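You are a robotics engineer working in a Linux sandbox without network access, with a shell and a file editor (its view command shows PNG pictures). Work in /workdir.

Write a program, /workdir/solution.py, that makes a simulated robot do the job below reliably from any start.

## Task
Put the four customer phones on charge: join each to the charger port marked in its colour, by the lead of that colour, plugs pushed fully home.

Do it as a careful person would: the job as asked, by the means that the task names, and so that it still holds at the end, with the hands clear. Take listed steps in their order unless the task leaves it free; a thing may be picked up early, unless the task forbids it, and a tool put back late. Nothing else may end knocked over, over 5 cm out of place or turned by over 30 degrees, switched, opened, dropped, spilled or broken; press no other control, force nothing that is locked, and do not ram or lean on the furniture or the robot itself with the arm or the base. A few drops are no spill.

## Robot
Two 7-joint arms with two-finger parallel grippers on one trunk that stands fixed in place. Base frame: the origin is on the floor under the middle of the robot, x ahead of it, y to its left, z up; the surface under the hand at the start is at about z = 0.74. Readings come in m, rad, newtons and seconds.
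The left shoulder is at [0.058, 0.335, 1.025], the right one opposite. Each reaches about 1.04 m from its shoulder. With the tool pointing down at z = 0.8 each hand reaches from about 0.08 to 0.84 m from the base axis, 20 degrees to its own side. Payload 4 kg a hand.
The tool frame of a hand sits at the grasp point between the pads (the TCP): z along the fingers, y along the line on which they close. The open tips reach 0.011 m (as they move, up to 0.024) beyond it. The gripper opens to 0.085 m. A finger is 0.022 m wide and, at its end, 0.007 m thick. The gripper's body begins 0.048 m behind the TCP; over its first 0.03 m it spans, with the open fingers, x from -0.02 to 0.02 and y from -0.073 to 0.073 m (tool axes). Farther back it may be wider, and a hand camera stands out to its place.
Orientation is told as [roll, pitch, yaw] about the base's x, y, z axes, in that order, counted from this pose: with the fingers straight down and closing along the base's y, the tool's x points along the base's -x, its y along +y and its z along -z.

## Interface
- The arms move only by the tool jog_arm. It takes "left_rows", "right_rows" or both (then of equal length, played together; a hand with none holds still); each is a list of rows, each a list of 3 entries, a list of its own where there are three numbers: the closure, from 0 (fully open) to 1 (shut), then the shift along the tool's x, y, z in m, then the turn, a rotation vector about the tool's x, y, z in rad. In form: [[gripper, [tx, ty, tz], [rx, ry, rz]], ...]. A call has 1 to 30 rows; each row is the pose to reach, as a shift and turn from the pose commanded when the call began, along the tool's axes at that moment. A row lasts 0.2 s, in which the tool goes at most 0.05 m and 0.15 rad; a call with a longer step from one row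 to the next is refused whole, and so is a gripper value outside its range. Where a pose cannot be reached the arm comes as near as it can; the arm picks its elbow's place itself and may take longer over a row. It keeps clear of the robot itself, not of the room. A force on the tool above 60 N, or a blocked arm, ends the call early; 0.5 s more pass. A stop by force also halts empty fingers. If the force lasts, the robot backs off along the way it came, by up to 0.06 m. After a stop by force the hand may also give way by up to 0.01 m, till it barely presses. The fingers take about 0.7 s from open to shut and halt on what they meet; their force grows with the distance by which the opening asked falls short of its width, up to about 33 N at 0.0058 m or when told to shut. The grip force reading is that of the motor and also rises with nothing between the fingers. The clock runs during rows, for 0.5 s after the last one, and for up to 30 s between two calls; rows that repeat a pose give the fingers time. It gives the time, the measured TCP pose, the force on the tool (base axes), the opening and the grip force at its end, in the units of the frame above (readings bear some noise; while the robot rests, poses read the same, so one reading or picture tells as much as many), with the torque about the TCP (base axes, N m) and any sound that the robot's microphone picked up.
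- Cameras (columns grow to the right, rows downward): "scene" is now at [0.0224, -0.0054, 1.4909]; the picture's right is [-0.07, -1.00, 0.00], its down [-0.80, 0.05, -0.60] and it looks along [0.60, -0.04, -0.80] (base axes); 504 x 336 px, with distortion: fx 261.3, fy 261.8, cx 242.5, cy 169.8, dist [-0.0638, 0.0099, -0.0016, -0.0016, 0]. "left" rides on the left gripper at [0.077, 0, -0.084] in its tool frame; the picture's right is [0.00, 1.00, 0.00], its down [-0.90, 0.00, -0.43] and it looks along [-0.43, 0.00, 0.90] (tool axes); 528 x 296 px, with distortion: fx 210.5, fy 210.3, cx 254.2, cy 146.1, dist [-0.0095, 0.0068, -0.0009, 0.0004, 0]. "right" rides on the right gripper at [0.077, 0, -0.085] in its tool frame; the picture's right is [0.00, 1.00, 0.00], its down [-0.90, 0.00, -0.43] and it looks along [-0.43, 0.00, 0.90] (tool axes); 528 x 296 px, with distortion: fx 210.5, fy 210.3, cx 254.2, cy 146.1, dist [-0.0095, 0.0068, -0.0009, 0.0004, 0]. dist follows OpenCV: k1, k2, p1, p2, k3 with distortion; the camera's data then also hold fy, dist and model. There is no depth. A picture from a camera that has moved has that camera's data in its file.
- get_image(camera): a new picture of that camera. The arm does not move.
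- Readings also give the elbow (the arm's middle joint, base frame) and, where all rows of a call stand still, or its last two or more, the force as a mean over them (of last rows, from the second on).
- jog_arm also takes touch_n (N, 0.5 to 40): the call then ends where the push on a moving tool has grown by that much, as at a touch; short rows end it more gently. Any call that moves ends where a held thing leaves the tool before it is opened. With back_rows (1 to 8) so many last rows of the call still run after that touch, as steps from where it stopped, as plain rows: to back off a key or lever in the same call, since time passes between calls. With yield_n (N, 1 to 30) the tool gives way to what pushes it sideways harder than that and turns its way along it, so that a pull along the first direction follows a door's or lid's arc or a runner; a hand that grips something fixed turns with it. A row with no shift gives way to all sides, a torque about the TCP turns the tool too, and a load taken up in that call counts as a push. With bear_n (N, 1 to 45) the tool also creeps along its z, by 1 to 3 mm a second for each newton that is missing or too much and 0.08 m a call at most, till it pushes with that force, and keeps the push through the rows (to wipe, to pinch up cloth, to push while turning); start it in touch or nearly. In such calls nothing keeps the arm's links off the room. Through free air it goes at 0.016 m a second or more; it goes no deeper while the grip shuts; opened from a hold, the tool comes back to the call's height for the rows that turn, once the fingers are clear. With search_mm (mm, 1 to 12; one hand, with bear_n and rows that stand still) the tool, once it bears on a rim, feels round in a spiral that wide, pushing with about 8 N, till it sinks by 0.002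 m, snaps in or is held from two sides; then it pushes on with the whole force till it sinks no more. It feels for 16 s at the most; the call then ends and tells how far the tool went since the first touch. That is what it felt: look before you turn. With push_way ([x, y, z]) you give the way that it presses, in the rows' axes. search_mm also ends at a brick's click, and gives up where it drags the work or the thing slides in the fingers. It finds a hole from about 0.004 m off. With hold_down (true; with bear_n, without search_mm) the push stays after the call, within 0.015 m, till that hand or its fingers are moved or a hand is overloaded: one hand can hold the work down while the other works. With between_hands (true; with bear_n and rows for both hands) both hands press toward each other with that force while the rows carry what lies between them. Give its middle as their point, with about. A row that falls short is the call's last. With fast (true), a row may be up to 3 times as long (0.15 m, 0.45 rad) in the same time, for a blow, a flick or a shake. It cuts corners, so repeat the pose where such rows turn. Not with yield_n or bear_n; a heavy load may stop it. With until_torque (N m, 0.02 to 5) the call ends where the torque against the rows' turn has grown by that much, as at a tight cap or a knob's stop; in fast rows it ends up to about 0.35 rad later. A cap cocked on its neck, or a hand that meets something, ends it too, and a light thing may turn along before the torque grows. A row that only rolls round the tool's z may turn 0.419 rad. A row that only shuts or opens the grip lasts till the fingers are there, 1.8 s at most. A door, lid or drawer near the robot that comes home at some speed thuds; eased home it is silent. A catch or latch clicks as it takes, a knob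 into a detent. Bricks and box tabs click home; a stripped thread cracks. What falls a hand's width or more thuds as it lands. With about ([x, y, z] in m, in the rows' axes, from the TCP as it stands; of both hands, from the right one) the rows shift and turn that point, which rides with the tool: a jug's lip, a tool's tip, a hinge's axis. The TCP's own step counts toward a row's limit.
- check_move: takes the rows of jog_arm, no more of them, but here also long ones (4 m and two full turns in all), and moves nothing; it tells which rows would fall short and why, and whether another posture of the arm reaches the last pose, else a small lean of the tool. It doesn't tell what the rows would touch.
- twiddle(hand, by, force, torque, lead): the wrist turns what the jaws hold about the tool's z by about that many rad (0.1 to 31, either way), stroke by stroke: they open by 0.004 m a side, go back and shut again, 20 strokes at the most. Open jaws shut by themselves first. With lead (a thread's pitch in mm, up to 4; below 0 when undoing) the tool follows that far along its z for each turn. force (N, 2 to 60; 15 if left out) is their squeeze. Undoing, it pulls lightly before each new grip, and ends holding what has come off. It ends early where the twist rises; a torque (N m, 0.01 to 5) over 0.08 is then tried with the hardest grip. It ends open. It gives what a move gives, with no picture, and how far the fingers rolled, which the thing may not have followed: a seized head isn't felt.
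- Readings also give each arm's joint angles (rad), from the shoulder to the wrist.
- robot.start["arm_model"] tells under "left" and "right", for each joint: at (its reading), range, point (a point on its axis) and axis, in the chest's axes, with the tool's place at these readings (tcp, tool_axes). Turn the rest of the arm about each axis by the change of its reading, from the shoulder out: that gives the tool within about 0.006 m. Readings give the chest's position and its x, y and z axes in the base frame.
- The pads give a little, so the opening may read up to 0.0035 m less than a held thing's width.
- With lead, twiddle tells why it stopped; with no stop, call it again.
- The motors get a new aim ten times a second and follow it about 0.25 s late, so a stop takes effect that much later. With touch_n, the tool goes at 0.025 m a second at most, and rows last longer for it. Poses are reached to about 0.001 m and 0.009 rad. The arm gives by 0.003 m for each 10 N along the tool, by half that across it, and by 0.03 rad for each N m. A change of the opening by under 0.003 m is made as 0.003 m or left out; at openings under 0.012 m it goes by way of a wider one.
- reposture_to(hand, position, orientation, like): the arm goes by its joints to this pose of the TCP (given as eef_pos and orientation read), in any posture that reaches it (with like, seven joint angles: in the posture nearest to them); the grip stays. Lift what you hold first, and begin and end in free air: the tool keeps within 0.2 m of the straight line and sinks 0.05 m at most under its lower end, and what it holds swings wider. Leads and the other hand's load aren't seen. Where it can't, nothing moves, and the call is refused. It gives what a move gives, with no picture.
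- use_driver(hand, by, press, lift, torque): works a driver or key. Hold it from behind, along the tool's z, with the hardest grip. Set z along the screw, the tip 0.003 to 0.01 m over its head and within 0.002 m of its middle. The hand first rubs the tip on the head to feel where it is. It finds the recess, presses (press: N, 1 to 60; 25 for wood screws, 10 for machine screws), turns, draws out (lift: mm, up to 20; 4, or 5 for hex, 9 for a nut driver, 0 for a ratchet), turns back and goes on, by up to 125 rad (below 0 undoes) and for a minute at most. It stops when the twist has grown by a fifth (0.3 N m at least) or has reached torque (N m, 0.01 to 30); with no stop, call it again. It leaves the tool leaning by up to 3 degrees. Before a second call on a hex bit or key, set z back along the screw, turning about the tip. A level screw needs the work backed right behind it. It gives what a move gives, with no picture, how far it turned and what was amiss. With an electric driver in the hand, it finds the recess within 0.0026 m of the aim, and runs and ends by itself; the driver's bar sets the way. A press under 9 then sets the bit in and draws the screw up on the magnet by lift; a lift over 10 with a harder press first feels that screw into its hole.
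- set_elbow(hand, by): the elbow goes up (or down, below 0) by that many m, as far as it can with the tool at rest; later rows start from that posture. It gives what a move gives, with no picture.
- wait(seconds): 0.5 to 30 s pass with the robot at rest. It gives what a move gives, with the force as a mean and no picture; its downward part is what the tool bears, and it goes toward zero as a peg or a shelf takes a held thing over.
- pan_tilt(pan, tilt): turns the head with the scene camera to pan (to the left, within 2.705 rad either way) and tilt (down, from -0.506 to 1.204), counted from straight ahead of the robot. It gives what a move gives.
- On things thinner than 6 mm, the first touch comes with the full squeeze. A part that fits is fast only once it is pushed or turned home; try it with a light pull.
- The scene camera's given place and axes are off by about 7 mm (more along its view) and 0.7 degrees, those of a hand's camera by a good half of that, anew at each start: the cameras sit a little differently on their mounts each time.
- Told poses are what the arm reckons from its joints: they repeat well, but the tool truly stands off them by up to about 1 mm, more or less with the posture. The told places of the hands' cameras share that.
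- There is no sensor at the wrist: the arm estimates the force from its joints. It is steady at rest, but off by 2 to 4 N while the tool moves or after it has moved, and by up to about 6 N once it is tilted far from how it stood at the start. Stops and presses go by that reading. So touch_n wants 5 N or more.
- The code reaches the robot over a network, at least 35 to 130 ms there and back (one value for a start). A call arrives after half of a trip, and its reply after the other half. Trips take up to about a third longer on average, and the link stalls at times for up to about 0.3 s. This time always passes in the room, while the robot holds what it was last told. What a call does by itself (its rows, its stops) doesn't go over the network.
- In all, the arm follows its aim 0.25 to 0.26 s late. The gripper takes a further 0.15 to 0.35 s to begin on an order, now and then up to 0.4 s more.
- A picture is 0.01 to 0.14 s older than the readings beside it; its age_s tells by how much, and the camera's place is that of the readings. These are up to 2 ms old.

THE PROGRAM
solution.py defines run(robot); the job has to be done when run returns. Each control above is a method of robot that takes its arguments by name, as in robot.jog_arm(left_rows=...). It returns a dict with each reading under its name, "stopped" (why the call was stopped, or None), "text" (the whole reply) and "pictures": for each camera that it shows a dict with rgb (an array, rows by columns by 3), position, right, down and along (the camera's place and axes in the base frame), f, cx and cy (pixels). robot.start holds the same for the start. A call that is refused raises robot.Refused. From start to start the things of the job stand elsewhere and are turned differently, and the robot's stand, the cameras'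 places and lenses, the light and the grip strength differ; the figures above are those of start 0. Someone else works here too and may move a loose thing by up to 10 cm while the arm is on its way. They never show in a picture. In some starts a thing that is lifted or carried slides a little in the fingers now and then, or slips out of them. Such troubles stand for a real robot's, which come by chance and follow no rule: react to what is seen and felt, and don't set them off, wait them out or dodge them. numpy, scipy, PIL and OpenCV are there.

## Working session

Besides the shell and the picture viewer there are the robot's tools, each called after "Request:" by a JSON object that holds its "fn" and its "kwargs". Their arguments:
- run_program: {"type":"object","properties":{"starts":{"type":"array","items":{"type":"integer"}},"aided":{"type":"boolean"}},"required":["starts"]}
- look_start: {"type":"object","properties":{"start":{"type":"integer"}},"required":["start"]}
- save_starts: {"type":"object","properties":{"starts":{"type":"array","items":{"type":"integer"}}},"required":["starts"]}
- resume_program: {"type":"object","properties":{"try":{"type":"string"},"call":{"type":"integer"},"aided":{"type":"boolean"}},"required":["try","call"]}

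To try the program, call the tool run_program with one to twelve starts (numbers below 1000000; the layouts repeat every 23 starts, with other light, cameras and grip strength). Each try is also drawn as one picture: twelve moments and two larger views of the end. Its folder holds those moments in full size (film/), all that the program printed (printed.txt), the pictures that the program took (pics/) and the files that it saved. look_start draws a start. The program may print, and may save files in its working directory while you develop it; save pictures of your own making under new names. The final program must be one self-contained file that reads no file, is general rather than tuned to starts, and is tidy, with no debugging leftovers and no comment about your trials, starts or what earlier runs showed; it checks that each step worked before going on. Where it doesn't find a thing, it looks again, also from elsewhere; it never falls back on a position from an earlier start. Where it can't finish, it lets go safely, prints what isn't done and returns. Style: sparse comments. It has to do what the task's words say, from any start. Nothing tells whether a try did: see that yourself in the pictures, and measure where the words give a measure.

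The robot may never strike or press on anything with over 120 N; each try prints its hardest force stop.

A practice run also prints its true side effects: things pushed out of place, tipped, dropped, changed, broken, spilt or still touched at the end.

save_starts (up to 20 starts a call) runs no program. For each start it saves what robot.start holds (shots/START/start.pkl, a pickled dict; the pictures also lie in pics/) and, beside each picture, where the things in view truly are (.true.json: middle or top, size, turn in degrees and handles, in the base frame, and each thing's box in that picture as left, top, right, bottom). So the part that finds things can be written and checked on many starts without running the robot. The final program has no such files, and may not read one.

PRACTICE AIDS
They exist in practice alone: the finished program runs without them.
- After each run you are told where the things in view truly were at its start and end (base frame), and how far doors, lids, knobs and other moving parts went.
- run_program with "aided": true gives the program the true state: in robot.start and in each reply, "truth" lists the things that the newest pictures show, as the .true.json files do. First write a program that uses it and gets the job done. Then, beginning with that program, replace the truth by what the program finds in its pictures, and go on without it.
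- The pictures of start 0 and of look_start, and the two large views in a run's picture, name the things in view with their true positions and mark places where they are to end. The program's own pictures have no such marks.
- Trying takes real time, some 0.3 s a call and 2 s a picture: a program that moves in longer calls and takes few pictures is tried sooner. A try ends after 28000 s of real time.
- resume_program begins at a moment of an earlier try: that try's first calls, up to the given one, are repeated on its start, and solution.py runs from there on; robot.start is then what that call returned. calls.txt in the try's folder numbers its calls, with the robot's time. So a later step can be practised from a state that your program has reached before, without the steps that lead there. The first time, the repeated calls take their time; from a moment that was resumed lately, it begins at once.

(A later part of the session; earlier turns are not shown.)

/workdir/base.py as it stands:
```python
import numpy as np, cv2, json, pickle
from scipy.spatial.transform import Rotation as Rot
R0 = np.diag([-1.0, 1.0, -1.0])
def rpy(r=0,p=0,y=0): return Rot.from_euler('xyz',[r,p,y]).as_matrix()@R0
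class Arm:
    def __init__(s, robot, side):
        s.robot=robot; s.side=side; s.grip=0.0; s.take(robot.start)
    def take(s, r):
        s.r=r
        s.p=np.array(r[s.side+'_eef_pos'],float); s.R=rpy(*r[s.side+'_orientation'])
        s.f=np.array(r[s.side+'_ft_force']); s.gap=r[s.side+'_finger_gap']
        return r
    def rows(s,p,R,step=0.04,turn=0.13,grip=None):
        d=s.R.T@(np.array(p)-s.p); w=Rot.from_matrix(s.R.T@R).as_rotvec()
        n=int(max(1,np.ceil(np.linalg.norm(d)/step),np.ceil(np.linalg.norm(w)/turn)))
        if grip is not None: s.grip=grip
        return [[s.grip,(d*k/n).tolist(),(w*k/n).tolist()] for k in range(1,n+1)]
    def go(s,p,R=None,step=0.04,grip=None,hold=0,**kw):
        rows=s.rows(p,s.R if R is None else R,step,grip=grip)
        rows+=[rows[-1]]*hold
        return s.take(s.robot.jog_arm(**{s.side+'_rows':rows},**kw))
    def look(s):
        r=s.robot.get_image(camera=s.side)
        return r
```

Request:
{"fn": "resume_program", "kwargs": {"try": "runs/007_start0", "call": 186, "aided": true}}

```text
start 0: the program ran to its end; ended at 325 s after 162 calls; force stops 0; side effects: ch green is still touched; ch green lead b is still touched; picture: runs/008_start0/film.png
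truly, at the start (base frame, m): green charging lead middle [0.564, 0.187, 0.742]; green wide plug middle [0.633, 0.25, 0.744], turned -64.0 degrees; green small plug middle [0.657, 0.203, 0.743], turned -64.0 degrees; red charging lead middle [0.502, 0.071, 0.742]; red wide plug middle [0.594, 0.081, 0.744], turned -100.0 degrees; red small plug middle [0.586, 0.03, 0.743], turned -100.0 degrees; yellow charging lead middle [0.5, -0.087, 0.742]; yellow wide plug middle [0.563, -0.018, 0.744], turned -59.0 degrees; yellow pin plug middle [0.593, -0.061, 0.744], turned -59.0 degrees; blue charging lead middle [0.494, -0.177, 0.742]; blue wide plug middle [0.588, -0.177, 0.744], turned -106.0 degrees; blue pin plug middle [0.577, -0.228, 0.744], turned -106.0 degrees; inner frame middle [0.485, 0.392, 0.759], turned -90.0 degrees; teal battery middle [0.569, 0.392, 0.758], turned -90.0 degrees; frame rest middle [0.569, 0.392, 0.75], turned -90.0 degrees; rose gold cover middle [0.651, 0.392, 0.759], turned -90.0 degrees
truly, at the end (base frame, m): green charging lead middle [0.604, -0.039, 0.76]; green wide plug middle [0.647, -0.094, 0.759], turned -90.0 degrees; green small plug middle [0.708, -0.047, 0.793], turned 90.0 degrees; red charging lead middle [0.551, 0.024, 0.745]; red wide plug middle [0.645, 0.031, 0.759], turned -90.0 degrees; red small plug middle [0.634, 0.023, 0.743], turned -76.0 degrees; yellow charging lead middle [0.599, -0.105, 0.763]; yellow wide plug middle [0.646, -0.031, 0.759], turned -89.0 degrees; yellow pin plug middle [0.713, -0.14, 0.798], turned -90.0 degrees; blue charging lead middle [0.494, -0.177, 0.742]; blue wide plug middle [0.588, -0.177, 0.744], turned -106.0 degrees; blue pin plug middle [0.577, -0.228, 0.744], turned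 -106.0 degrees; green customer phone middle [0.8, -0.047, 0.795], turned -90.0 degrees; blue customer phone middle [0.781, 0.047, 0.797], turned -90.0 degrees; yellow customer phone middle [0.784, -0.14, 0.798], turned -90.0 degrees; red customer phone middle [0.796, 0.141, 0.795], turned -90.0 degrees
[-24.1   1.6   0.5] [-2.   0.  -0.3]
  in [-16.2   0.9   0.6] [-7.4  0.3  2.4] 
    green small plug [0.706, -0.045, 0.795] 179.0 88 [0.791, 0.8]
off 3 0 [-24.2   3.1   0.6] [ 0.8 -0.6  1.3]
  in [-16.4   1.9   0.2] [-9.6  2.   2.2] 
    green small plug [0.705, -0.044, 0.795] 180.0 89 [0.79, 0.799]
off -2 0 [-24.1  -1.7  -0.1] [-0.2 -0.6  3.6]
  in [-16.4  -2.5  -0.2] [-6.9  0.7  1.3] 
    green small plug [0.705, -0.048, 0.795] 180.0 89 [0.79, 0.799]
off -3 0 [-23.9  -3.4   0.2] [-1.3 -1.2  2.5]
  in [-16.5  -4.1   0.4] [-7.   0.3  0.8] 
    green small plug [0.705, -0.05, 0.795] 180.0 90 [0.791, 0.799]
off 0 1 [-24.5   0.1   0.9] [-1.5 -0.7 -0.3]
  in [-15.1  -0.9   0.8] [-9.9  3.3  1.8] 
    green small plug [0.706, -0.047, 0.795] 180.0 88 [0.791, 0.8]
off 0 -1 [-24.3   0.1  -1. ] [-1.9  0.1  0.4]
  in [-15.1  -1.3  -1.1] [-10.6   1.5   2.7] 
    green small plug [0.707, -0.047, 0.794] 180.0 93 [0.789, 0.798]
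off 0 2 [-24.1   0.2   1.4] [-0.9 -1.7  1.6]
  in [-16.3  -0.8   2.2] [-6.3  0.   0.8] 
    green small plug [0.705, -0.047, 0.797] 180.0 93 [0.793, 0.802]
off 0 -2 [-23.9  -0.4  -1.8] [-0.8 -2.   0.9]
  in [-15.8  -0.8  -1.7] [-7.   1.5  2.7] 
    green small plug [0.706, -0.046, 0.794] 180.0 93 [0.789, 0.798]
off 0 3 [-23.9  -0.1   2.8] [-0.3 -0.3  0.2]
  in [-16.5  -0.7   2.8] [-9.3  1.3  2.6] 
    green small plug [0.705, -0.047, 0.798] 180.0 93 [0.793, 0.803]
off 0 -3 [-24.7   0.   -1.8] [ 0.7 -0.7  0.7]
  in [-16.    0.2  -1.9] [-7.8  2.1  0.8] 
    green small plug [0.706, -0.046, 0.793] 180.0 94 [0.788, 0.798]
off 0 0 [-24.4   0.2  -1.1] [-0.8 -1.8  0.2]
  in [-15.   -0.3  -0.7] [-10.    0.5   1.3] 
    green small plug [0.706, -0.046, 0.794] 180.0 91 [0.79, 0.798]
  in [-23.2  -0.4  -0.5] [-0.8 -0.4 -1. ] 
  in [-20.   -0.3  -1. ] [-1.2 -0.3 -0.6] 
  in [-17.8  -0.5  -0.5] [-2.   0.3 -0.9] 
  in [-16.3  -1.   -0.2] [-4.8  0.9  0. ] 
  in [-15.2  -1.   -0.1] [-8.6  2.3  1.8] 
  in [-14.6  -1.4  -0.1] [-12.3   2.8   3. ] 
  in [-14.1  -1.6  -0.8] [-15.5   3.9   3.3] 
  in [-12.7  -1.8  -2.4] [-19.1   4.5   2.6] 
  in [-11.7  -1.4  -3. ] [-22.1   4.9   2.9] 
  in [-9.6 -1.2 -3.9] [-23.1   5.4   2.8] 
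  in [-8.  -1.4 -4.4] [-25.9   6.8   4. ] 
  in [-7.9 -1.5 -4.3] [-31.4   8.9   5.7] 
  in [-7.7 -1.6 -4.1] [-32.7   7.7   6.3] 
  in [-7.5 -1.7 -4. ] [-34.3   6.5   7. ] 
  in [-7.  -1.5 -3.7] [-35.2   5.3   6.8] 
    green small plug [0.708, -0.047, 0.793] 180.0 97 [0.787, 0.798]
    green customer phone [0.8, -0.047, 0.795] 0.0 0 [0.79, 0.8]
```

```bash
cd /workdir; d=$(ls -d runs/* | tail -1); head -28 $d/printed.txt
```

```text
    green small plug [0.599, 0.066, 0.746] 231.0 88 [0.74, 0.751]
    green small plug [0.6, 0.066, 0.745] 229.0 89 [0.74, 0.749]
0.0124
    green small plug [0.692, -0.046, 0.796] 178.0 89 [0.791, 0.801]
off 0 0 [-23.7  -1.   -0.1] [-2.6 -1.7  0.6]
  in [-16.1  -1.    0.4] [-7.9  1.8  2.9] 
    green small plug [0.706, -0.047, 0.795] 178.0 89 [0.79, 0.8]
off 1 0 [-24.2   0.4  -0. ] [-0.6 -0.2 -0.2]
  in [-16.    0.1   0.1] [-8.7  1.5  2.9] 
    green small plug [0.706, -0.046, 0.795] 178.0 90 [0.791, 0.799]
off 2 0 [-24.1   1.6   0.5] [-2.   0.  -0.3]
  in [-16.2   0.9   0.6] [-7.4  0.3  2.4] 
    green small plug [0.706, -0.045, 0.795] 179.0 88 [0.791, 0.8]
off 3 0 [-24.2   3.1   0.6] [ 0.8 -0.6  1.3]
  in [-16.4   1.9   0.2] [-9.6  2.   2.2] 
    green small plug [0.705, -0.044, 0.795] 180.0 89 [0.79, 0.799]
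off -2 0 [-24.1  -1.7  -0.1] [-0.2 -0.6  3.6]
  in [-16.4  -2.5  -0.2] [-6.9  0.7  1.3] 
    green small plug [0.705, -0.048, 0.795] 180.0 89 [0.79, 0.799]
off -3 0 [-23.9  -3.4   0.2] [-1.3 -1.2  2.5]
  in [-16.5  -4.1   0.4] [-7.   0.3  0.8] 
    green small plug [0.705, -0.05, 0.795] 180.0 90 [0.791, 0.799]
off 0 1 [-24.5   0.1   0.9] [-1.5 -0.7 -0.3]
  in [-15.1  -0.9   0.8] [-9.9  3.3  1.8] 
    green small plug [0.706, -0.047, 0.795] 180.0 88 [0.791, 0.8]
off 0 -1 [-24.3   0.1  -1. ] [-1.9  0.1  0.4]
  in [-15.1  -1.3  -1.1] [-10.6   1.5   2.7] 
    green small plug [0.707, -0.047, 0.794] 180.0 93 [0.789, 0.798]
```

```bash
cd /workdir; cat > e6.py <<'E'
np.set_printoptions(precision=1,suppress=True)
T=-0.35
def run(robot):
    A={s:Arm(robot,s) for s in ('left','right')}
    seen={}
    def note(r):
        for t in r['truth']: seen[t['name']]=t
    note(robot.start)
    def show(n):
        t=seen[n]; return str((t['centre'],t['yaw']+90,t['tilt']))
    def heard(r): return ' '.join(l for l in r['text'].split('\n') if l.startswith('heard'))
    def park(a):
        a.go([a.p[0]-0.03,a.p[1],max(a.p[2]+0.05,0.9)]); a.go([0.45,0.36 if a.side=='left' else -0.36,0.97],rpy(0,T,0))
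    for a in A.values(): park(a)
    for side,N,port,back,ent in (('left','red small plug',[.723,.141,.795],-.021,-.0140),('right','yellow pin plug',[.723,-.141,.798],-.027,-.019)):
        a=A[side]; t=seen[N]
        cen=np.array(t['centre']); yaw=np.radians(t['yaw']+90); ex=np.array([np.cos(yaw),np.sin(yaw),0]); R=rpy(0,T,yaw)
        p=cen-ex*(0.024*np.sin(-T)+.001); p[2]=0.7668+0.001
        a.go(p+[0,0,0.08],R,grip=1-(0.012+.013)/.085); note(a.look())
        a.go(p+[0,0,0.01],R); a.go(p,R,hold=1)
        a.take(robot.jog_arm(**{a.side+'_rows':[[1.0,[0,0,0],[0,0,0]]]})); a.grip=1.0
        note(a.look())
        off=a.R.T@(np.array(seen[N]['centre'])-a.p); off[1]=0
        a.go(a.p+[0,0,0.07],step=0.02)
        R=rpy(0,T,0); q=np.array(port)-R@off
        a.go(q+[-.06,0,.01],R,step=0.02); a.go(q+[-.03,0,0],R,hold=1); note(a.look()); print(N,show(N))
        def step(d,n=2): return a.take(robot.jog_arm(**{a.side+'_rows':[[1.0,(a.R.T@np.array(d)).tolist(),[0,0,0]]]*n}))
        for dy,dz in [(0,0),(1,0),(2,0),(3,0),(-2,0),(-3,0),(0,1),(0,-1),(0,2),(0,-2),(0,3),(0,-3),(0,0)]:
            o=np.array([back,dy*.001,dz*.001])
            a.go(q+o,R,hold=1);a.go(q+o,R,hold=1); f0=a.f.copy(); s='off %d %d %s'%(dy,dz,(a.p-q)*1000)
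            for k in range(30):
                r=step([0.002,0,0])
                if 'snap' in heard(r) or a.f[0]-f0[0]<-6: break
            note(a.look()); print(s,' in',(a.p-q)*1000,a.f-f0,heard(r),show(N))
            for k in range(30):
                r=step([-0.004,0,0])
                if heard(r): print(heard(r),a.f)
                if (a.p-q)[0]<back+.002: break
        for k in range(30):
            r=step([0.002,0,0]); print('  in',(a.p-q)*1000,a.f-f0,heard(r))
            if 'snap' in heard(r) or a.f[0]-f0[0]<-35: break
        note(a.look()); print(show(N))
        step([-0.003,0,0]); a.grip=0.7; a.go(a.p); a.go(a.p+[-.01,0,.05]); note(a.look()); park(a)
    robot.get_image(camera='scene')
E
cat base.py e6.py > solution.py
```

```text
(no output)
```

Request:
{"fn": "run_program", "kwargs": {"starts": [0], "aided": true}}

```text
start 0: the program ran to its end; ended at 297 s after 329 calls; force stops 0; side effects: none; picture: runs/009_start0/film.png
truly, at the start (base frame, m): green charging lead middle [0.564, 0.187, 0.742]; green wide plug middle [0.633, 0.25, 0.744], turned -64.0 degrees; green small plug middle [0.657, 0.203, 0.743], turned -64.0 degrees; red charging lead middle [0.502, 0.071, 0.742]; red wide plug middle [0.594, 0.081, 0.744], turned -100.0 degrees; red small plug middle [0.586, 0.03, 0.743], turned -100.0 degrees; yellow charging lead middle [0.5, -0.087, 0.742]; yellow wide plug middle [0.563, -0.018, 0.744], turned -59.0 degrees; yellow pin plug middle [0.593, -0.061, 0.744], turned -59.0 degrees; blue charging lead middle [0.494, -0.177, 0.742]; blue wide plug middle [0.588, -0.177, 0.744], turned -106.0 degrees; blue pin plug middle [0.577, -0.228, 0.744], turned -106.0 degrees; inner frame middle [0.485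, 0.392, 0.759], turned -90.0 degrees; teal battery middle [0.569, 0.392, 0.758], turned -90.0 degrees; frame rest middle [0.569, 0.392, 0.75], turned -90.0 degrees; rose gold cover middle [0.651, 0.392, 0.759], turned -90.0 degrees
truly, at the end (base frame, m): green charging lead middle [0.564, 0.187, 0.742]; green wide plug middle [0.633, 0.25, 0.744], turned -64.0 degrees; green small plug middle [0.657, 0.203, 0.743], turned -64.0 degrees; red charging lead middle [0.624, 0.17, 0.747]; red wide plug middle [0.622, 0.082, 0.744], turned 170.0 degrees; red small plug middle [0.7, 0.132, 0.746], turned -107.0 degrees; yellow charging lead middle [0.593, -0.133, 0.76]; yellow wide plug middle [0.574, -0.017, 0.744], turned -10.0 degrees; yellow pin plug middle [0.714, -0.141, 0.798], turned -90.0 degrees; blue charging lead middle [0.494, -0.177, 0.742]; blue wide plug middle [0.588, -0.177, 0.744], turned -106.0 degrees; blue pin plug middle [0.577, -0.228, 0.744], turned -106.0 degrees; inner frame middle [0.485, 0.392, 0.759], turned -90.0 degrees; teal battery middle [0.569, 0.392, 0.758], turned -90.0 degrees; frame rest middle [0.569, 0.392, 0.75], turned -90.0 degrees; shield can middle [0.467, 0.546, 0.757], turned -90.0 degrees
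 3.4] 
  in [-16.8  -1.1  -1.1] [-19.8   2.4   4.2] 
  in [-16.2  -1.1  -1.7] [-23.3   2.9   5. ] 
  in [-15.4  -1.   -2.3] [-24.4   2.4   4.3] 
  in [-13.8  -1.1  -3.1] [-24.7   2.8   2.7] 
  in [-10.9  -1.2  -5. ] [-22.8   2.1   1.9] 
  in [-9.  -1.1 -5.7] [-21.7   2.    0. ] 
  in [-8.6 -1.1 -6.1] [-24.7   2.2   0.7] 
  in [-8.5 -1.1 -6.1] [-28.2   3.    1.6] 
  in [-8.4 -1.2 -6.2] [-32.3   4.1   2.8] 
  in [-8.2 -1.2 -6.2] [-36.3   4.9   4. ] 
([0.707, 0.141, 0.79], 0.0, 115)
yellow pin plug ([0.692, -0.141, 0.798], 0.0, 90)
off 0 0 [-26.7   0.3   0. ]  in [-17.    0.1   1. ] [-7.6 -2.7  2.8]  ([0.705, -0.141, 0.798], 0.0, 90)
off 1 0 [-27.2   1.2  -0.4]  in [-17.2   0.5   0.3] [-6.4 -2.6  3.2]  ([0.705, -0.14, 0.798], 0.0, 91)
off 2 0 [-26.7   1.9  -0.2]  in [-14.    0.9   0.5] [-8.  -3.6  3.6]  ([0.708, -0.14, 0.798], 0.0, 91)
off 3 0 [-27.    3.3   0.2]  in [-21.4   2.6  -0.5] [-8.5 -0.5  2.2]  ([0.701, -0.138, 0.797], 0.0, 90)
off -2 0 [-27.2  -2.7  -1.3]  in [-21.4  -2.6  -1.3] [-6.4 -0.5  0.2]  ([0.701, -0.143, 0.796], 0.0, 91)
off -3 0 [-26.7  -3.3  -0.2]  in [-17.2  -1.3   0.1] [-7.  -0.1  2.7]  ([0.705, -0.142, 0.798], 1.0, 91)
off 0 1 [-26.7   0.2   1.7]  in [-17.6  -0.1   0.2] [-7.1 -1.2  0.1]  ([0.705, -0.141, 0.797], 0.0, 91)
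off 0 -1 [-26.7  -0.7  -0.1]  in [-17.1   0.1   0. ] [-7.9 -0.2  1.9]  ([0.705, -0.14, 0.797], 0.0, 91)
off 0 2 [-27.4  -0.2   2. ]  in [-17.2  -0.2   0.8] [-6.6 -0.7 -0.3]  ([0.705, -0.141, 0.798], 0.0, 91)
off 0 -2 [-26.5  -0.1  -1.7]  in [-20.5   0.   -0.7] [-9.1 -2.   3.8]  ([0.702, -0.141, 0.797], 0.0, 92)
off 0 3 [-27.4  -0.5   1.1]  in [-17.3  -0.5   0.2] [-6.1  0.2 -0.5]  ([0.705, -0.141, 0.798], 0.0, 91)
off 0 -3 [-27.1   0.3  -3. ]  in [-21.6   0.3  -3. ] [-6.1 -1.2  1.2]  ([0.701, -0.14, 0.794], 0.0, 91)
off 0 0 [-27.1  -0.2   0.4]  in [-17.8  -0.2  -0.3] [-6.3 -0.7  0.2]  ([0.704, -0.14, 0.797], 1.0, 92)
  in [-25.1   0.5  -0.1] [-0.8  0.1 -0.9] 
  in [-23.2   0.3  -0.3] [-0.8 -0.6 -0.2] 
  in [-21.3   0.   -0.4] [-1.2 -0.8  0.4] 
  in [-19.3  -0.2   0.2] [-2.  -0.9 -0.4] 
  in [-18.5   0.   -0.4] [-4.2 -1.3  0. ] 
  in [-17.6  -0.5  -0.4] [-6.4 -1.7  0.9] 
  in [-16.8  -0.5  -0.3] [-7.5 -1.9  0.1] 
  in [-14.2  -0.3  -0.3] [-7.  -1.6  0.4] 
  in [-13.3  -0.3  -0.1] [-9.7 -2.2  0.4] 
  in [-12.8  -0.2   0. ] [-12.7  -2.9   2.6] 
  in [-12.4  -0.1   0.1] [-15.4  -3.2   3.4] 
  in [-11.5  -0.2  -0.1] [-18.4  -3.7   4.5] 
  in [-8.  -0.1  0.2] [-16.2  -3.3   3.7] heard: snap
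([0.714, -0.141, 0.798], 0.0, 91)
```

```bash
cd /workdir; d=$(ls -d runs/* | tail -1); head -36 $d/printed.txt
```

```text
red small plug ([0.693, 0.143, 0.795], 0.0, 90)
off 0 0 [-21.1  -0.2  -0.2]  in [-16.7  -0.4   0.2] [-9.   1.2  3.2]  ([0.707, 0.142, 0.795], 0.0, 90)
off 1 0 [-20.6   1.3   0. ]  in [-16.9  -0.1   0.1] [-9.   0.8  2.5]  ([0.706, 0.142, 0.795], 0.0, 90)
off 2 0 [-20.8   2.1   0.6]  in [-17.7   1.7   0.1] [-7.7 -0.4  2.2]  ([0.705, 0.144, 0.795], 1.0, 90)
off 3 0 [-20.4   2.3   0.4]  in [-17.8   2.   -0.4] [-10.1   0.1   3.2]  ([0.705, 0.144, 0.794], 0.0, 90)
off -2 0 [-20.7  -2.2   0.6]  in [-17.8  -2.7   0.1] [-6.2 -0.1  0. ]  ([0.705, 0.14, 0.795], 0.0, 90)
off -3 0 [-21.   -3.5  -0.8]  in [-17.8  -2.9  -0.7] [-6.9  1.3  0.7]  ([0.705, 0.139, 0.794], 0.0, 90)
off 0 1 [-20.9   0.6   0.1]  in [-16.9   0.3   0.5] [-6.4  0.5  1.2]  ([0.706, 0.142, 0.795], 0.0, 89)
off 0 -1 [-20.5  -0.4  -0.7]  in [-17.1  -0.1  -0.5] [-6.2  1.5  2.3]  ([0.706, 0.142, 0.794], 0.0, 91)
off 0 2 [-21.2  -0.1   2.2]  in [-17.7  -0.4   1.7] [-10.6   0.5   3.8]  ([0.705, 0.142, 0.797], 0.0, 91)
off 0 -2 [-20.8   0.7  -2. ]  in [-16.6  -0.2  -1.5] [-6.8  1.3  0.9]  ([0.706, 0.142, 0.794], 0.0, 93)
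off 0 3 [-21.1  -0.6   3. ]  in [-17.3  -0.9   2.6] [-7.9 -0.7  1.3]  ([0.705, 0.141, 0.798], 0.0, 93)
off 0 -3 [-20.6   0.4  -2.7]  in [-16.3  -0.1  -3.3] [-7.7  0.9  1.4]  ([0.706, 0.142, 0.792], 0.0, 98)
off 0 0 [-20.9  -0.8   0.3]  in [-17.4  -0.7   0.1] [-8.8  1.1  2. ]  ([0.705, 0.141, 0.796], 0.0, 98)
  in [-19.   -0.5   0. ] [-0.1  0.1 -0.4] 
  in [-17.6  -0.9  -0.2] [-1.4  0.4 -0.4] 
  in [-17.5  -0.8   0. ] [-5.   0.   0.8] 
  in [-17.4  -0.9   0.1] [-9.2  0.8  2. ] 
  in [-17.3  -1.    0.1] [-13.4   1.7   3.3] 
  in [-17.1  -1.1  -0.7] [-16.2   1.9   3.4] 
  in [-16.8  -1.1  -1.1] [-19.8   2.4   4.2] 
  in [-16.2  -1.1  -1.7] [-23.3   2.9   5. ] 
  in [-15.4  -1.   -2.3] [-24.4   2.4   4.3] 
  in [-13.8  -1.1  -3.1] [-24.7   2.8   2.7] 
  in [-10.9  -1.2  -5. ] [-22.8   2.1   1.9] 
  in [-9.  -1.1 -5.7] [-21.7   2.    0. ] 
  in [-8.6 -1.1 -6.1] [-24.7   2.2   0.7] 
  in [-8.5 -1.1 -6.1] [-28.2   3.    1.6] 
  in [-8.4 -1.2 -6.2] [-32.3   4.1   2.8] 
  in [-8.2 -1.2 -6.2] [-36.3   4.9   4. ] 
([0.707, 0.141, 0.79], 0.0, 115)
yellow pin plug ([0.692, -0.141, 0.798], 0.0, 90)
off 0 0 [-26.7   0.3   0. ]  in [-17.    0.1   1. ] [-7.6 -2.7  2.8]  ([0.705, -0.141, 0.798], 0.0, 90)
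off 1 0 [-27.2   1.2  -0.4]  in [-17.2   0.5   0.3] [-6.4 -2.6  3.2]  ([0.705, -0.14, 0.798], 0.0, 91)
off 2 0 [-26.7   1.9  -0.2]  in [-14.    0.9   0.5] [-8.  -3.6  3.6]  ([0.708, -0.14, 0.798], 0.0, 91)
off 3 0 [-27.    3.3   0.2]  in [-21.4   2.6  -0.5] [-8.5 -0.5  2.2]  ([0.701, -0.138, 0.797], 0.0, 90)
```

```bash
cd /workdir; cat > e7.py <<'E'
np.set_printoptions(precision=1,suppress=True)
T=-0.35
def run(robot):
    A={s:Arm(robot,s) for s in ('left','right')}
    seen={}
    def note(r):
        for t in r['truth']: seen[t['name']]=t
    def show(n):
        t=seen[n]; return str((t['centre'],t['yaw']+90,t['tilt']))
    def heard(r): return ' '.join(l for l in r['text'].split('\n') if not l.startswith(('left_','right_','right j','left j','chest','head p','time')))
    a=A['left']; a.grip=1.0; note(a.look())
    N='red small plug' if a.p[1]>0 else 'green small plug'; port=np.array([.723,.141 if a.p[1]>0 else -.047,.795])
    R=rpy(0,T,0)
    def step(d,n=2): return a.take(robot.jog_arm(**{a.side+'_rows':[[1.0,(a.R.T@np.array(d)).tolist(),[0,0,0]]]*n}))
    for mode in ('step','bear','search'):
        note(a.look()); q=a.p+port-np.array(seen[N]['centre']); print(mode,show(N))
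        o=np.array([-.021,0,0]); a.go(q+o,R,hold=1);a.go(q+o,R,hold=1); f0=a.f.copy(); note(a.look()); print(show(N))
        if mode=='step':
            for k in range(30):
                r=step([0.002,0,0]); print('  in',(a.p-q)*1000,a.f-f0,heard(r))
                if 'snap' in heard(r) or a.f[0]-f0[0]<-28: break
        else:
            kw=dict(search_mm=3) if mode=='search' else {}
            t0=a.r['time_s']
            r=a.take(robot.jog_arm(left_rows=[[1.0,[0,0,0],[0,0,0]]]*10,bear_n=25,push_way=(a.R.T@[1,0,0]).tolist(),**kw)); print('  in',(a.p-q)*1000,a.f-f0,heard(r),r['time_s']-t0)
        note(a.look()); print(show(N))
        for k in range(30):
            r=step([-0.004,0,0]); print('  out',(a.p-q)*1000,a.f-f0,heard(r))
            if (a.p-q)[0]<-.022: break
E
cat base.py e7.py > solution.py; head -20 runs/009_start0/calls.txt | tr '\n' ';'; head -202 runs/008_start0/calls.txt | tail -17| tr '\n' ';'
```

```text
1 0.9 s jog_arm;2 2.3 s jog_arm;3 3.3 s jog_arm;4 5.0 s jog_arm;5 7.7 s jog_arm;6 7.7 s get_image;7 8.7 s jog_arm;8 9.6 s jog_arm;9 10.8 s jog_arm;10 10.8 s get_image;11 12.2 s jog_arm;12 14.1 s jog_arm;13 15.1 s jog_arm;14 15.1 s get_image;15 16.1 s jog_arm;16 17.0 s jog_arm;17 18.0 s jog_arm;18 18.9 s jog_arm;19 19.9 s jog_arm;20 20.8 s jog_arm;186 176.8 s get_image;187 180.4 s jog_arm;188 180.4 s get_image;189 182.2 s jog_arm;190 183.9 s jog_arm;191 185.0 s jog_arm;192 185.1 s get_image;193 186.4 s jog_arm;194 189.2 s jog_arm;195 190.9 s jog_arm;196 191.0 s get_image;197 191.9 s jog_arm;198 192.9 s jog_arm;199 193.8 s jog_arm;200 194.8 s jog_arm;201 195.7 s jog_arm;202 196.7 s jog_arm;
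```

Request:
{"fn": "resume_program", "kwargs": {"try": "runs/009_start0", "call": 13, "aided": true}}

```text
start 0: the program ran to its end; ended at 57 s after 42 calls; force stops 0; side effects: ch red lead b is still touched; picture: runs/010_start0/film.png
truly, at the start (base frame, m): green charging lead middle [0.564, 0.187, 0.742]; green wide plug middle [0.633, 0.25, 0.744], turned -64.0 degrees; green small plug middle [0.657, 0.203, 0.743], turned -64.0 degrees; red charging lead middle [0.502, 0.071, 0.742]; red wide plug middle [0.594, 0.081, 0.744], turned -100.0 degrees; red small plug middle [0.586, 0.03, 0.743], turned -100.0 degrees; yellow charging lead middle [0.5, -0.087, 0.742]; yellow wide plug middle [0.563, -0.018, 0.744], turned -59.0 degrees; yellow pin plug middle [0.593, -0.061, 0.744], turned -59.0 degrees; blue charging lead middle [0.494, -0.177, 0.742]; blue wide plug middle [0.588, -0.177, 0.744], turned -106.0 degrees; blue pin plug middle [0.577, -0.228, 0.744], turned -106.0 degrees; inner frame middle [0.485, 0.392, 0.759], turned -90.0 degrees; teal battery middle [0.569, 0.392, 0.758], turned -90.0 degrees; frame rest middle [0.569, 0.392, 0.75], turned -90.0 degrees; rose gold cover middle [0.651, 0.392, 0.759], turned -90.0 degrees
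truly, at the end (base frame, m): green charging lead middle [0.564, 0.187, 0.742]; green wide plug middle [0.633, 0.25, 0.744], turned -64.0 degrees; green small plug middle [0.657, 0.203, 0.743], turned -64.0 degrees; red charging lead middle [0.622, 0.166, 0.758]; red wide plug middle [0.622, 0.081, 0.744], turned 167.0 degrees; red small plug middle [0.696, 0.142, 0.794], turned -90.0 degrees; yellow charging lead middle [0.5, -0.087, 0.742]; yellow wide plug middle [0.563, -0.018, 0.744], turned -59.0 degrees; yellow pin plug middle [0.593, -0.061, 0.744], turned -59.0 degrees; blue charging lead middle [0.494, -0.177, 0.742]; blue wide plug middle [0.588, -0.177, 0.744], turned -106.0 degrees; blue pin plug middle [0.577, -0.228, 0.744], turned -106.0 degrees; red customer phone middle [0.795, 0.142, 0.795], turned -90.0 degrees; blue customer phone middle [0.781, 0.047, 0.797], turned -90.0 degrees; green customer phone middle [0.799, -0.047, 0.795], turned -90.0 degrees; rose gold cover middle [0.651, 0.392, 0.759], turned -90.0 degrees
step ([0.693, 0.143, 0.795], 0.0, 90)
([0.702, 0.141, 0.795], 0.0, 90)
  in [-19.4   0.2   0.3] [-1.4 -0.4  1. ] 
  in [-18.2  -0.2   0.5] [-3.  -0.1  1.1] 
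  in [-17.4  -0.4   0.4] [-5.6  0.3  2.1] 
  in [-16.9  -0.5   0.5] [-8.7  0.2  3.4] 
  in [-16.3  -0.1   0.4] [-12.5   0.8   4.5] 
  in [-15.6  -0.1  -0.2] [-14.2   1.2   4.5] 
  in [-15.1  -0.2  -0.9] [-16.2   1.8   3.9] 
  in [-11.1  -0.1  -1.3] [-13.1   1.5   2.3] heard: snap
([0.711, 0.141, 0.794], 0.0, 93)
  out [-11.2   0.   -1.4] [-6.7  1.2 -0.1] 
  out [-12.5   0.2  -0.4] [ 0.3  0.1 -0.7] 
  out [-12.8   0.2  -0.5] [ 7.   0.  -1.9] 
  out [-15.3   0.7   0.8] [ 8.8 -0.6 -1.4] 
  out [-24.8  -0.5   0.2] [-0.5  0.1  1.6] heard: pop
bear ([0.698, 0.14, 0.795], 0.0, 90)
([0.701, 0.141, 0.795], 0.0, 90)
  in [-8.8 -0.6 -1.8] [-24.5   3.3   5.6] heard: snap 2.6000000000000014
([0.712, 0.141, 0.794], 0.0, 92)
  out [-9.  -0.6 -2. ] [-17.1   1.7   3.1] 
  out [-9.2 -0.5 -2.1] [-9.   0.6  0.7] 
  out [-9.7 -0.2 -1.4] [-2.9 -1.2 -1.1] 
  out [-10.6   0.3  -0.2] [ 2.3 -2.2 -0.5] 
  out [-10.9   0.4  -0.3] [ 9.8 -3.4 -3.4] 
  out [-19.6   0.3  -0.3] [-0.5 -1.7  0.1] heard: pop
  out [-23.9   0.5  -0.1] [-0.6 -1.7  0.8] 
search ([0.697, 0.142, 0.796], 0.0, 94)
([0.703, 0.141, 0.795], 0.0, 94)
  in [-9.3  1.  -0. ] [-0.6 -0.1  0.9] the left tool went since the first touch: [0.0077, 0.0015, 0.0006] heard: snap stopped in row 10 (left hand): it sank and bears again, or is held from two sides; the commanded pose is now the measured one 9.899999999999999
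([0.711, 0.142, 0.795], 0.0, 90)
  out [-10.5   1.3  -0. ] [ 4.7 -1.8 -0.8] 
  out [-10.8   1.5  -0.1] [12.1 -3.3 -3.5] 
  out [-20.9   1.4  -0.5] [ 1.2  0.8 -1.2] heard: pop
  out [-24.7   1.7  -0.7] [ 1.1  0.4 -1.1]
```

Request:
{"fn": "resume_program", "kwargs": {"try": "runs/008_start0", "call": 195, "aided": true}}

```text
start 0: the program ran to its end; ended at 243 s after 51 calls; force stops 0; side effects: ch green lead b is still touched; picture: runs/011_start0/film.png
truly, at the start (base frame, m): green charging lead middle [0.564, 0.187, 0.742]; green wide plug middle [0.633, 0.25, 0.744], turned -64.0 degrees; green small plug middle [0.657, 0.203, 0.743], turned -64.0 degrees; red charging lead middle [0.502, 0.071, 0.742]; red wide plug middle [0.594, 0.081, 0.744], turned -100.0 degrees; red small plug middle [0.586, 0.03, 0.743], turned -100.0 degrees; yellow charging lead middle [0.5, -0.087, 0.742]; yellow wide plug middle [0.563, -0.018, 0.744], turned -59.0 degrees; yellow pin plug middle [0.593, -0.061, 0.744], turned -59.0 degrees; blue charging lead middle [0.494, -0.177, 0.742]; blue wide plug middle [0.588, -0.177, 0.744], turned -106.0 degrees; blue pin plug middle [0.577, -0.228, 0.744], turned -106.0 degrees; inner frame middle [0.485, 0.392, 0.759], turned -90.0 degrees; teal battery middle [0.569, 0.392, 0.758], turned -90.0 degrees; frame rest middle [0.569, 0.392, 0.75], turned -90.0 degrees; rose gold cover middle [0.651, 0.392, 0.759], turned -90.0 degrees
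truly, at the end (base frame, m): green charging lead middle [0.599, -0.038, 0.76]; green wide plug middle [0.647, -0.094, 0.759], turned -90.0 degrees; green small plug middle [0.699, -0.046, 0.8], turned 90.0 degrees; red charging lead middle [0.551, 0.023, 0.745]; red wide plug middle [0.645, 0.031, 0.759], turned -88.0 degrees; red small plug middle [0.634, 0.023, 0.743], turned -77.0 degrees; yellow charging lead middle [0.599, -0.105, 0.764]; yellow wide plug middle [0.646, -0.031, 0.759], turned -90.0 degrees; yellow pin plug middle [0.713, -0.14, 0.798], turned -90.0 degrees; blue charging lead middle [0.494, -0.177, 0.742]; blue wide plug middle [0.588, -0.177, 0.744], turned -106.0 degrees; blue pin plug middle [0.577, -0.228, 0.744], turned -106.0 degrees; green customer phone middle [0.799, -0.046, 0.795], turned -90.0 degrees; blue customer phone middle [0.781, 0.047, 0.797], turned -90.0 degrees; yellow customer phone middle [0.784, -0.14, 0.798], turned -90.0 degrees; red customer phone middle [0.796, 0.141, 0.795], turned -90.0 degrees
step ([0.692, -0.046, 0.796], 178.0, 89)
([0.702, -0.048, 0.795], 178.0, 89)
  in [-19.3  -1.    0.3] [ 0.3  0.5 -0.3] 
  in [-17.7  -0.9  -0.9] [-1.5  0.2  0.8] 
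  in [-17.6  -1.   -0.7] [-5.8  1.3  1.8] 
  in [-17.5  -0.9  -0.6] [-8.5  1.3  2.6] 
  in [-17.3  -1.2  -1.2] [-12.7   3.3   3. ] 
  in [-17.   -1.2  -1.9] [-15.3   3.3   2.3] 
  in [-16.6  -1.5  -3.2] [-16.3   4.3   1.4] 
  in [-16.2  -2.   -4.1] [-18.4   4.8   0.8] 
  in [-15.4  -1.8  -4.8] [-21.1   4.3   0.4] 
  in [-14.5  -2.   -5. ] [-22.5   4.8   0.1] 
  in [-13.5  -2.   -5.4] [-23.8   5.6   0.7] 
  in [-11.2  -1.8  -6. ] [-24.    5.9   0.5] 
  in [-9.1 -1.9 -6.6] [-23.4   5.1  -0.7] 
  in [-9.  -2.  -6.6] [-25.4   5.5  -0.6] 
  in [-8.9 -2.  -6.6] [-29.    6.3   0.3] 
([0.706, -0.048, 0.79], 179.0, 104)
  out [-9.  -2.  -6.7] [-24.3   4.7  -0.9] 
  out [-9.2 -1.9 -6.1] [-17.5   1.8  -2.8] 
  out [-9.3 -2.1 -4.1] [-11.6   0.8  -2.5] 
  out [-9.6 -1.3 -2.6] [-5.4 -0.7 -2.4] 
  out [-11.3  -1.    1. ] [ 0.5  0.8 -1.5] 
  out [-14.9  -0.8   0.2] [ 1.7  0.5 -1.7] 
  out [-19.7  -0.5  -0.2] [ 1.9  0.1 -1.5] 
  out [-23.6  -0.6  -0.2] [ 2.2  0.  -0.8] 
bear ([0.692, -0.047, 0.796], 180.0, 106)
([0.702, -0.047, 0.795], 180.0, 106)
  in [-9.3 -2.   3.8] [-25.9   7.   10.2]  2.5999999999999943
([0.711, -0.049, 0.799], 180.0, 106)
  out [-9.6 -1.9  3.7] [-17.3   4.2   7.4] 
  out [-9.7 -1.8  3.6] [-12.1   2.3   5.6] 
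  out [-9.9 -1.6  3.7] [-4.7 -0.4  3.4] 
  out [-11.5   0.4   3.1] [ 0.5 -0.4  2.5] 
  out [-13.9   0.7   2.5] [ 4.1 -0.6  2.1] 
  out [-20.3   0.7   0.8] [-0.3 -0.9  0.4] 
  out [-24.5   1.    0.4] [ 0.5 -0.9  0. ] 
search ([0.697, -0.046, 0.796], 180.0, 108)
([0.703, -0.047, 0.795], 180.0, 108)
  in [-10.2  -0.9   5.8] [-3.1  0.9 -1.3] the left tool went since the first touch: [0.008, -0.0005, 0.0056] stopped in row 10 (left hand): it sank and bears again, or is held from two sides; the commanded pose is now the measured one 9.799999999999983
([0.711, -0.046, 0.801], 180.0, 104)
  out [-13.7  -0.4   5.5] [-1.6  0.9 -1. ] 
  out [-17.8   0.3   5.3] [-1.7  0.3 -1.9] 
  out [-22.1  -0.3   4.7] [-1.8 -0.4 -1.8]
```

```bash
cd /workdir; sed -i "s/('step','bear','search')/('search','search','search')/; s/bear_n=25/bear_n=30/; s/r=step(\[-0.004,0,0\]); print('  out',(a.p-q)\*1000,a.f-f0,heard(r))/r=step([-0.004,0,0]); heard(r) and print('  out',(a.p-q)*1000,a.f-f0,heard(r))/" e7.py; cat base.py e7.py > solution.py
```

```text
(no output)
```

Request:
{"fn": "resume_program", "kwargs": {"try": "runs/008_start0", "call": 195, "aided": true}}

```text
start 0: the program ran to its end; ended at 234 s after 30 calls; force stops 0; side effects: ch green lead b is still touched; picture: runs/012_start0/film.png
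truly, at the start (base frame, m): green charging lead middle [0.564, 0.187, 0.742]; green wide plug middle [0.633, 0.25, 0.744], turned -64.0 degrees; green small plug middle [0.657, 0.203, 0.743], turned -64.0 degrees; red charging lead middle [0.502, 0.071, 0.742]; red wide plug middle [0.594, 0.081, 0.744], turned -100.0 degrees; red small plug middle [0.586, 0.03, 0.743], turned -100.0 degrees; yellow charging lead middle [0.5, -0.087, 0.742]; yellow wide plug middle [0.563, -0.018, 0.744], turned -59.0 degrees; yellow pin plug middle [0.593, -0.061, 0.744], turned -59.0 degrees; blue charging lead middle [0.494, -0.177, 0.742]; blue wide plug middle [0.588, -0.177, 0.744], turned -106.0 degrees; blue pin plug middle [0.577, -0.228, 0.744], turned -106.0 degrees; inner frame middle [0.485, 0.392, 0.759], turned -90.0 degrees; teal battery middle [0.569, 0.392, 0.758], turned -90.0 degrees; frame rest middle [0.569, 0.392, 0.75], turned -90.0 degrees; rose gold cover middle [0.651, 0.392, 0.759], turned -90.0 degrees
truly, at the end (base frame, m): green charging lead middle [0.597, -0.039, 0.761]; green wide plug middle [0.647, -0.094, 0.759], turned -90.0 degrees; green small plug middle [0.697, -0.046, 0.793], turned 90.0 degrees; red charging lead middle [0.551, 0.022, 0.745]; red wide plug middle [0.645, 0.031, 0.759], turned -87.0 degrees; red small plug middle [0.634, 0.023, 0.743], turned -76.0 degrees; yellow charging lead middle [0.599, -0.105, 0.764]; yellow wide plug middle [0.646, -0.031, 0.759], turned -90.0 degrees; yellow pin plug middle [0.713, -0.14, 0.798], turned -90.0 degrees; blue charging lead middle [0.494, -0.177, 0.742]; blue wide plug middle [0.588, -0.177, 0.744], turned -106.0 degrees; blue pin plug middle [0.577, -0.228, 0.744], turned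 -106.0 degrees; green customer phone middle [0.799, -0.046, 0.795], turned -90.0 degrees; blue customer phone middle [0.781, 0.047, 0.797], turned -90.0 degrees; yellow customer phone middle [0.784, -0.14, 0.798], turned -90.0 degrees; red customer phone middle [0.796, 0.141, 0.795], turned -90.0 degrees
search ([0.692, -0.046, 0.796], 178.0, 89)
([0.702, -0.048, 0.795], 178.0, 89)
  in [-5.7 -0.7  0.9] [-3.8  1.7  0.3] the left tool went since the first touch: [0.0116, 0.0015, 0.0012] heard: snap stopped in row 10 (left hand): it sank and bears again, or is held from two sides; the commanded pose is now the measured one 6.0
([0.711, -0.047, 0.796], 180.0, 87)
  out [-16.9  -0.1   0.8] [ 1.8  0.9 -0.3] heard: pop
search ([0.692, -0.047, 0.795], 180.0, 87)
([0.705, -0.048, 0.796], 180.0, 97)
  in [-12.3   0.2  -1.9] [ 4.2 -0.9 -2. ] the left tool went since the first touch: [0.0097, 0.0011, -0.0022] stopped in row 10 (left hand): it sank and bears again, or is held from two sides; the commanded pose is now the measured one 10.599999999999994
([0.709, -0.046, 0.794], 179.0, 92)
search ([0.698, -0.046, 0.794], 179.0, 92)
([0.705, -0.048, 0.795], 179.0, 101)
  in [-14.   -0.1  -1.7] [ 0.7 -1.   2. ] the left tool went since the first touch: [0.0073, 0.0006, -0.0014] stopped in row 10 (left hand): it sank and bears again, or is held from two sides; the commanded pose is now the measured one 9.699999999999989
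([0.708, -0.046, 0.794], 180.0, 93)
```

```bash
cd /workdir; cat > e8.py <<'E'
np.set_printoptions(precision=3,suppress=True)
T=-0.35
def run(robot):
    A={s:Arm(robot,s) for s in ('left','right')}
    seen={}
    def note(r):
        for t in r['truth']: seen[t['name']]=t
    note(robot.start)
    def show(n):
        t=seen.pop(n,None); return str((t['centre'],t['yaw']+90,t['tilt'],t['foot_top_z'])) if t else '-'
    def heard(r): return ' '.join(l for l in r['text'].split('\n') if not l.startswith(('left_','right_','right j','left j','chest','head p','time')))
    a=A['right']; b=A['left']
    b.go([0.42,0.1,0.97],rpy(0,-0.2,-0.9))
    for p,R in (([.6,-.1,.8],rpy(0,T,0)),([.6,-.1,.8],rpy(0,T,1.5)),([.8,.2,.8],rpy(0,T,0)),([.6,-.1,.8],rpy(0,T,-2.5))):
        r=robot.check_move(right_rows=a.rows(p,R,step=9,turn=9)); print(r.keys(),r['text'])
    for c,k in (('blue','pin'),):
        N=c+' wide plug'; M=f'{c} {k} plug'; t=seen[N]
        cen=np.array(t['centre']); yaw=np.radians(t['yaw']+90); ex=np.array([np.cos(yaw),np.sin(yaw),0]); R=rpy(0,T,yaw)
        p=cen-ex*(0.024*np.sin(-T)); p[2]=0.7668+0.0005
        a.go(p+[0,0,0.08],R,grip=0.66)
        a.go(p+[0,0,0.01],R); a.go(p,R,hold=1)
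        a.take(robot.jog_arm(**{a.side+'_rows':[[1.0,[0,0,0],[0,0,0]]]})); a.grip=1.0
        R=rpy(0,T,0); port=np.array([.62,-.2,.78])
        def look(tag):
            seen.clear(); note(robot.get_image(camera='scene')); note(b.look()); print(tag,a.p,show(M),show(N))
        for pitch in (0,-0.7):
          for dx,dy in ((0,0),(-.06,0),(-.12,0),(-.06,-.06),(-.06,.06),(-.03,.12),(-.1,.14)):
            print('pitch',pitch,'d',dx,dy)
            a.go([a.p[0]-.03,a.p[1],1.10],rpy(0,T+pitch,0),step=0.025)
            a.go([port[0]+dx,port[1]+dy,1.10],step=0.02,hold=3)
            if dx==0: look(' hang')
            a.go([port[0]+dx,port[1]+dy,0.93],step=0.015)
            if dx==0: look(' half')
            a.go(port+[0,0,.04],R,step=0.015); a.go(port+[.015,0,0],R,step=0.015); look(' end')
E
cat base.py e8.py > solution.py
```

```text
(no output)
```

Request:
{"fn": "run_program", "kwargs": {"starts": [0], "aided": true}}

```text
start 0: the program ran to its end; ended at 182 s after 115 calls; force stops 0; side effects: ch blue lead a is still touched; picture: runs/013_start0/film.png
truly, at the start (base frame, m): green charging lead middle [0.564, 0.187, 0.742]; green wide plug middle [0.633, 0.25, 0.744], turned -64.0 degrees; green small plug middle [0.657, 0.203, 0.743], turned -64.0 degrees; red charging lead middle [0.502, 0.071, 0.742]; red wide plug middle [0.594, 0.081, 0.744], turned -100.0 degrees; red small plug middle [0.586, 0.03, 0.743], turned -100.0 degrees; yellow charging lead middle [0.5, -0.087, 0.742]; yellow wide plug middle [0.563, -0.018, 0.744], turned -59.0 degrees; yellow pin plug middle [0.593, -0.061, 0.744], turned -59.0 degrees; blue charging lead middle [0.494, -0.177, 0.742]; blue wide plug middle [0.588, -0.177, 0.744],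 turned -106.0 degrees; blue pin plug middle [0.577, -0.228, 0.744], turned -106.0 degrees; inner frame middle [0.485, 0.392, 0.759], turned -90.0 degrees; teal battery middle [0.569, 0.392, 0.758], turned -90.0 degrees; frame rest middle [0.569, 0.392, 0.75], turned -90.0 degrees; rose gold cover middle [0.651, 0.392, 0.759], turned -90.0 degrees
truly, at the end (base frame, m): green charging lead middle [0.564, 0.187, 0.742]; green wide plug middle [0.633, 0.25, 0.744], turned -64.0 degrees; green small plug middle [0.657, 0.203, 0.743], turned -64.0 degrees; red charging lead middle [0.502, 0.071, 0.742]; red wide plug middle [0.594, 0.081, 0.744], turned -100.0 degrees; red small plug middle [0.586, 0.03, 0.743], turned -100.0 degrees; yellow charging lead middle [0.514, -0.105, 0.742]; yellow wide plug middle [0.564, -0.02, 0.744], turned -47.0 degrees; yellow pin plug middle [0.595, -0.063, 0.744], turned -37.0 degrees; blue charging lead middle [0.515, -0.16, 0.759]; blue wide plug middle [0.644, -0.2, 0.758], turned -90.0 degrees; blue pin plug middle [0.501, -0.059, 0.744], turned 133.0 degrees; yellow customer phone middle [0.783, -0.141, 0.798], turned -90.0 degrees; green customer phone middle [0.799, -0.047, 0.795], turned -90.0 degrees; blue customer phone middle [0.781, 0.047, 0.797], turned -90.0 degrees; leaflet middle [0.794, -0.499, 0.873], turned -90.0 degrees
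[0.629, -0.2, 1.076], 0.0, 90, [1.072, 1.081])
 half [ 0.621 -0.2    0.93 ] ([0.53, -0.197, 0.751], 253.0, 64, [0.737, 0.766]) ([0.629, -0.199, 0.908], 0.0, 90, [0.903, 0.912])
 end [ 0.636 -0.201  0.781] ([0.559, -0.253, 0.744], -39.0, 90, [0.74, 0.749]) ([0.644, -0.199, 0.758], 0.0, 90, [0.753, 0.762])
pitch 0 d -0.06 0
 end [ 0.635 -0.201  0.779] ([0.537, -0.248, 0.744], -56.0, 90, [0.74, 0.749]) ([0.644, -0.2, 0.757], 0.0, 91, [0.752, 0.761])
pitch 0 d -0.12 0
 end [ 0.634 -0.2    0.78 ] ([0.476, -0.237, 0.744], -90.0, 90, [0.74, 0.749]) ([0.643, -0.199, 0.757], 0.0, 90, [0.752, 0.761])
pitch 0 d -0.06 -0.06
 end [ 0.635 -0.2    0.78 ] ([0.54, -0.278, 0.744], -56.0, 90, [0.74, 0.749]) ([0.644, -0.199, 0.757], 0.0, 90, [0.753, 0.761])
pitch 0 d -0.06 0.06
 end [ 0.635 -0.199  0.779] ([0.556, -0.155, 0.744], 112.0, 90, [0.74, 0.749]) ([0.644, -0.198, 0.757], 0.0, 90, [0.752, 0.761])
pitch 0 d -0.03 0.12
 end [ 0.636 -0.199  0.781] ([0.524, -0.078, 0.746], 230.0, 78, [0.737, 0.756]) ([0.644, -0.198, 0.758], 0.0, 90, [0.753, 0.762])
pitch 0 d -0.1 0.14
 end [ 0.635 -0.201  0.779] ([0.481, -0.072, 0.747], 231.0, 95, [0.741, 0.754]) ([0.644, -0.199, 0.757], 1.0, 90, [0.752, 0.761])
pitch -0.7 d 0 0
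 hang [ 0.62  -0.2    1.099] ([0.612, -0.22, 0.774], 195.0, 23, [0.751, 0.798]) ([0.641, -0.198, 1.087], 0.0, 130, [1.07, 1.105])
 half [ 0.62 -0.2   0.93] ([0.608, -0.202, 0.745], 11.0, 92, [0.74, 0.75]) ([0.641, -0.198, 0.919], 0.0, 130, [0.902, 0.936])
 end [ 0.635 -0.201  0.781] ([0.602, -0.204, 0.746], 94.0, 90, [0.74, 0.751]) ([0.644, -0.2, 0.758], 0.0, 90, [0.753, 0.762])
pitch -0.7 d -0.06 0
 end [ 0.635 -0.201  0.778] ([0.553, -0.194, 0.745], -32.0, 89, [0.74, 0.749]) ([0.644, -0.2, 0.756], 0.0, 90, [0.751, 0.76])
pitch -0.7 d -0.12 0
 end [ 0.635 -0.2    0.78 ] ([0.499, -0.194, 0.745], -56.0, 87, [0.739, 0.751]) ([0.645, -0.2, 0.759], 0.0, 90, [0.754, 0.763])
pitch -0.7 d -0.06 -0.06
 end [ 0.636 -0.2    0.779] ([0.564, -0.237, 0.744], -12.0, 90, [0.74, 0.749]) ([0.646, -0.2, 0.758], 0.0, 90, [0.754, 0.762])
pitch -0.7 d -0.06 0.06
 end [ 0.635 -0.2    0.78 ] ([0.555, -0.137, 0.745], 200.0, 86, [0.739, 0.751]) ([0.645, -0.2, 0.759], 0.0, 90, [0.754, 0.763])
pitch -0.7 d -0.03 0.12
 end [ 0.636 -0.201  0.78 ] ([0.575, -0.092, 0.752], 163.0, 104, [0.74, 0.763]) ([0.645, -0.2, 0.759], 0.0, 91, [0.754, 0.763])
pitch -0.7 d -0.1 0.14
 end [ 0.636 -0.201  0.78 ] ([0.501, -0.059, 0.744], 223.0, 90, [0.74, 0.749]) ([0.644, -0.2, 0.758], 0.0, 90, [0.754, 0.762])
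```

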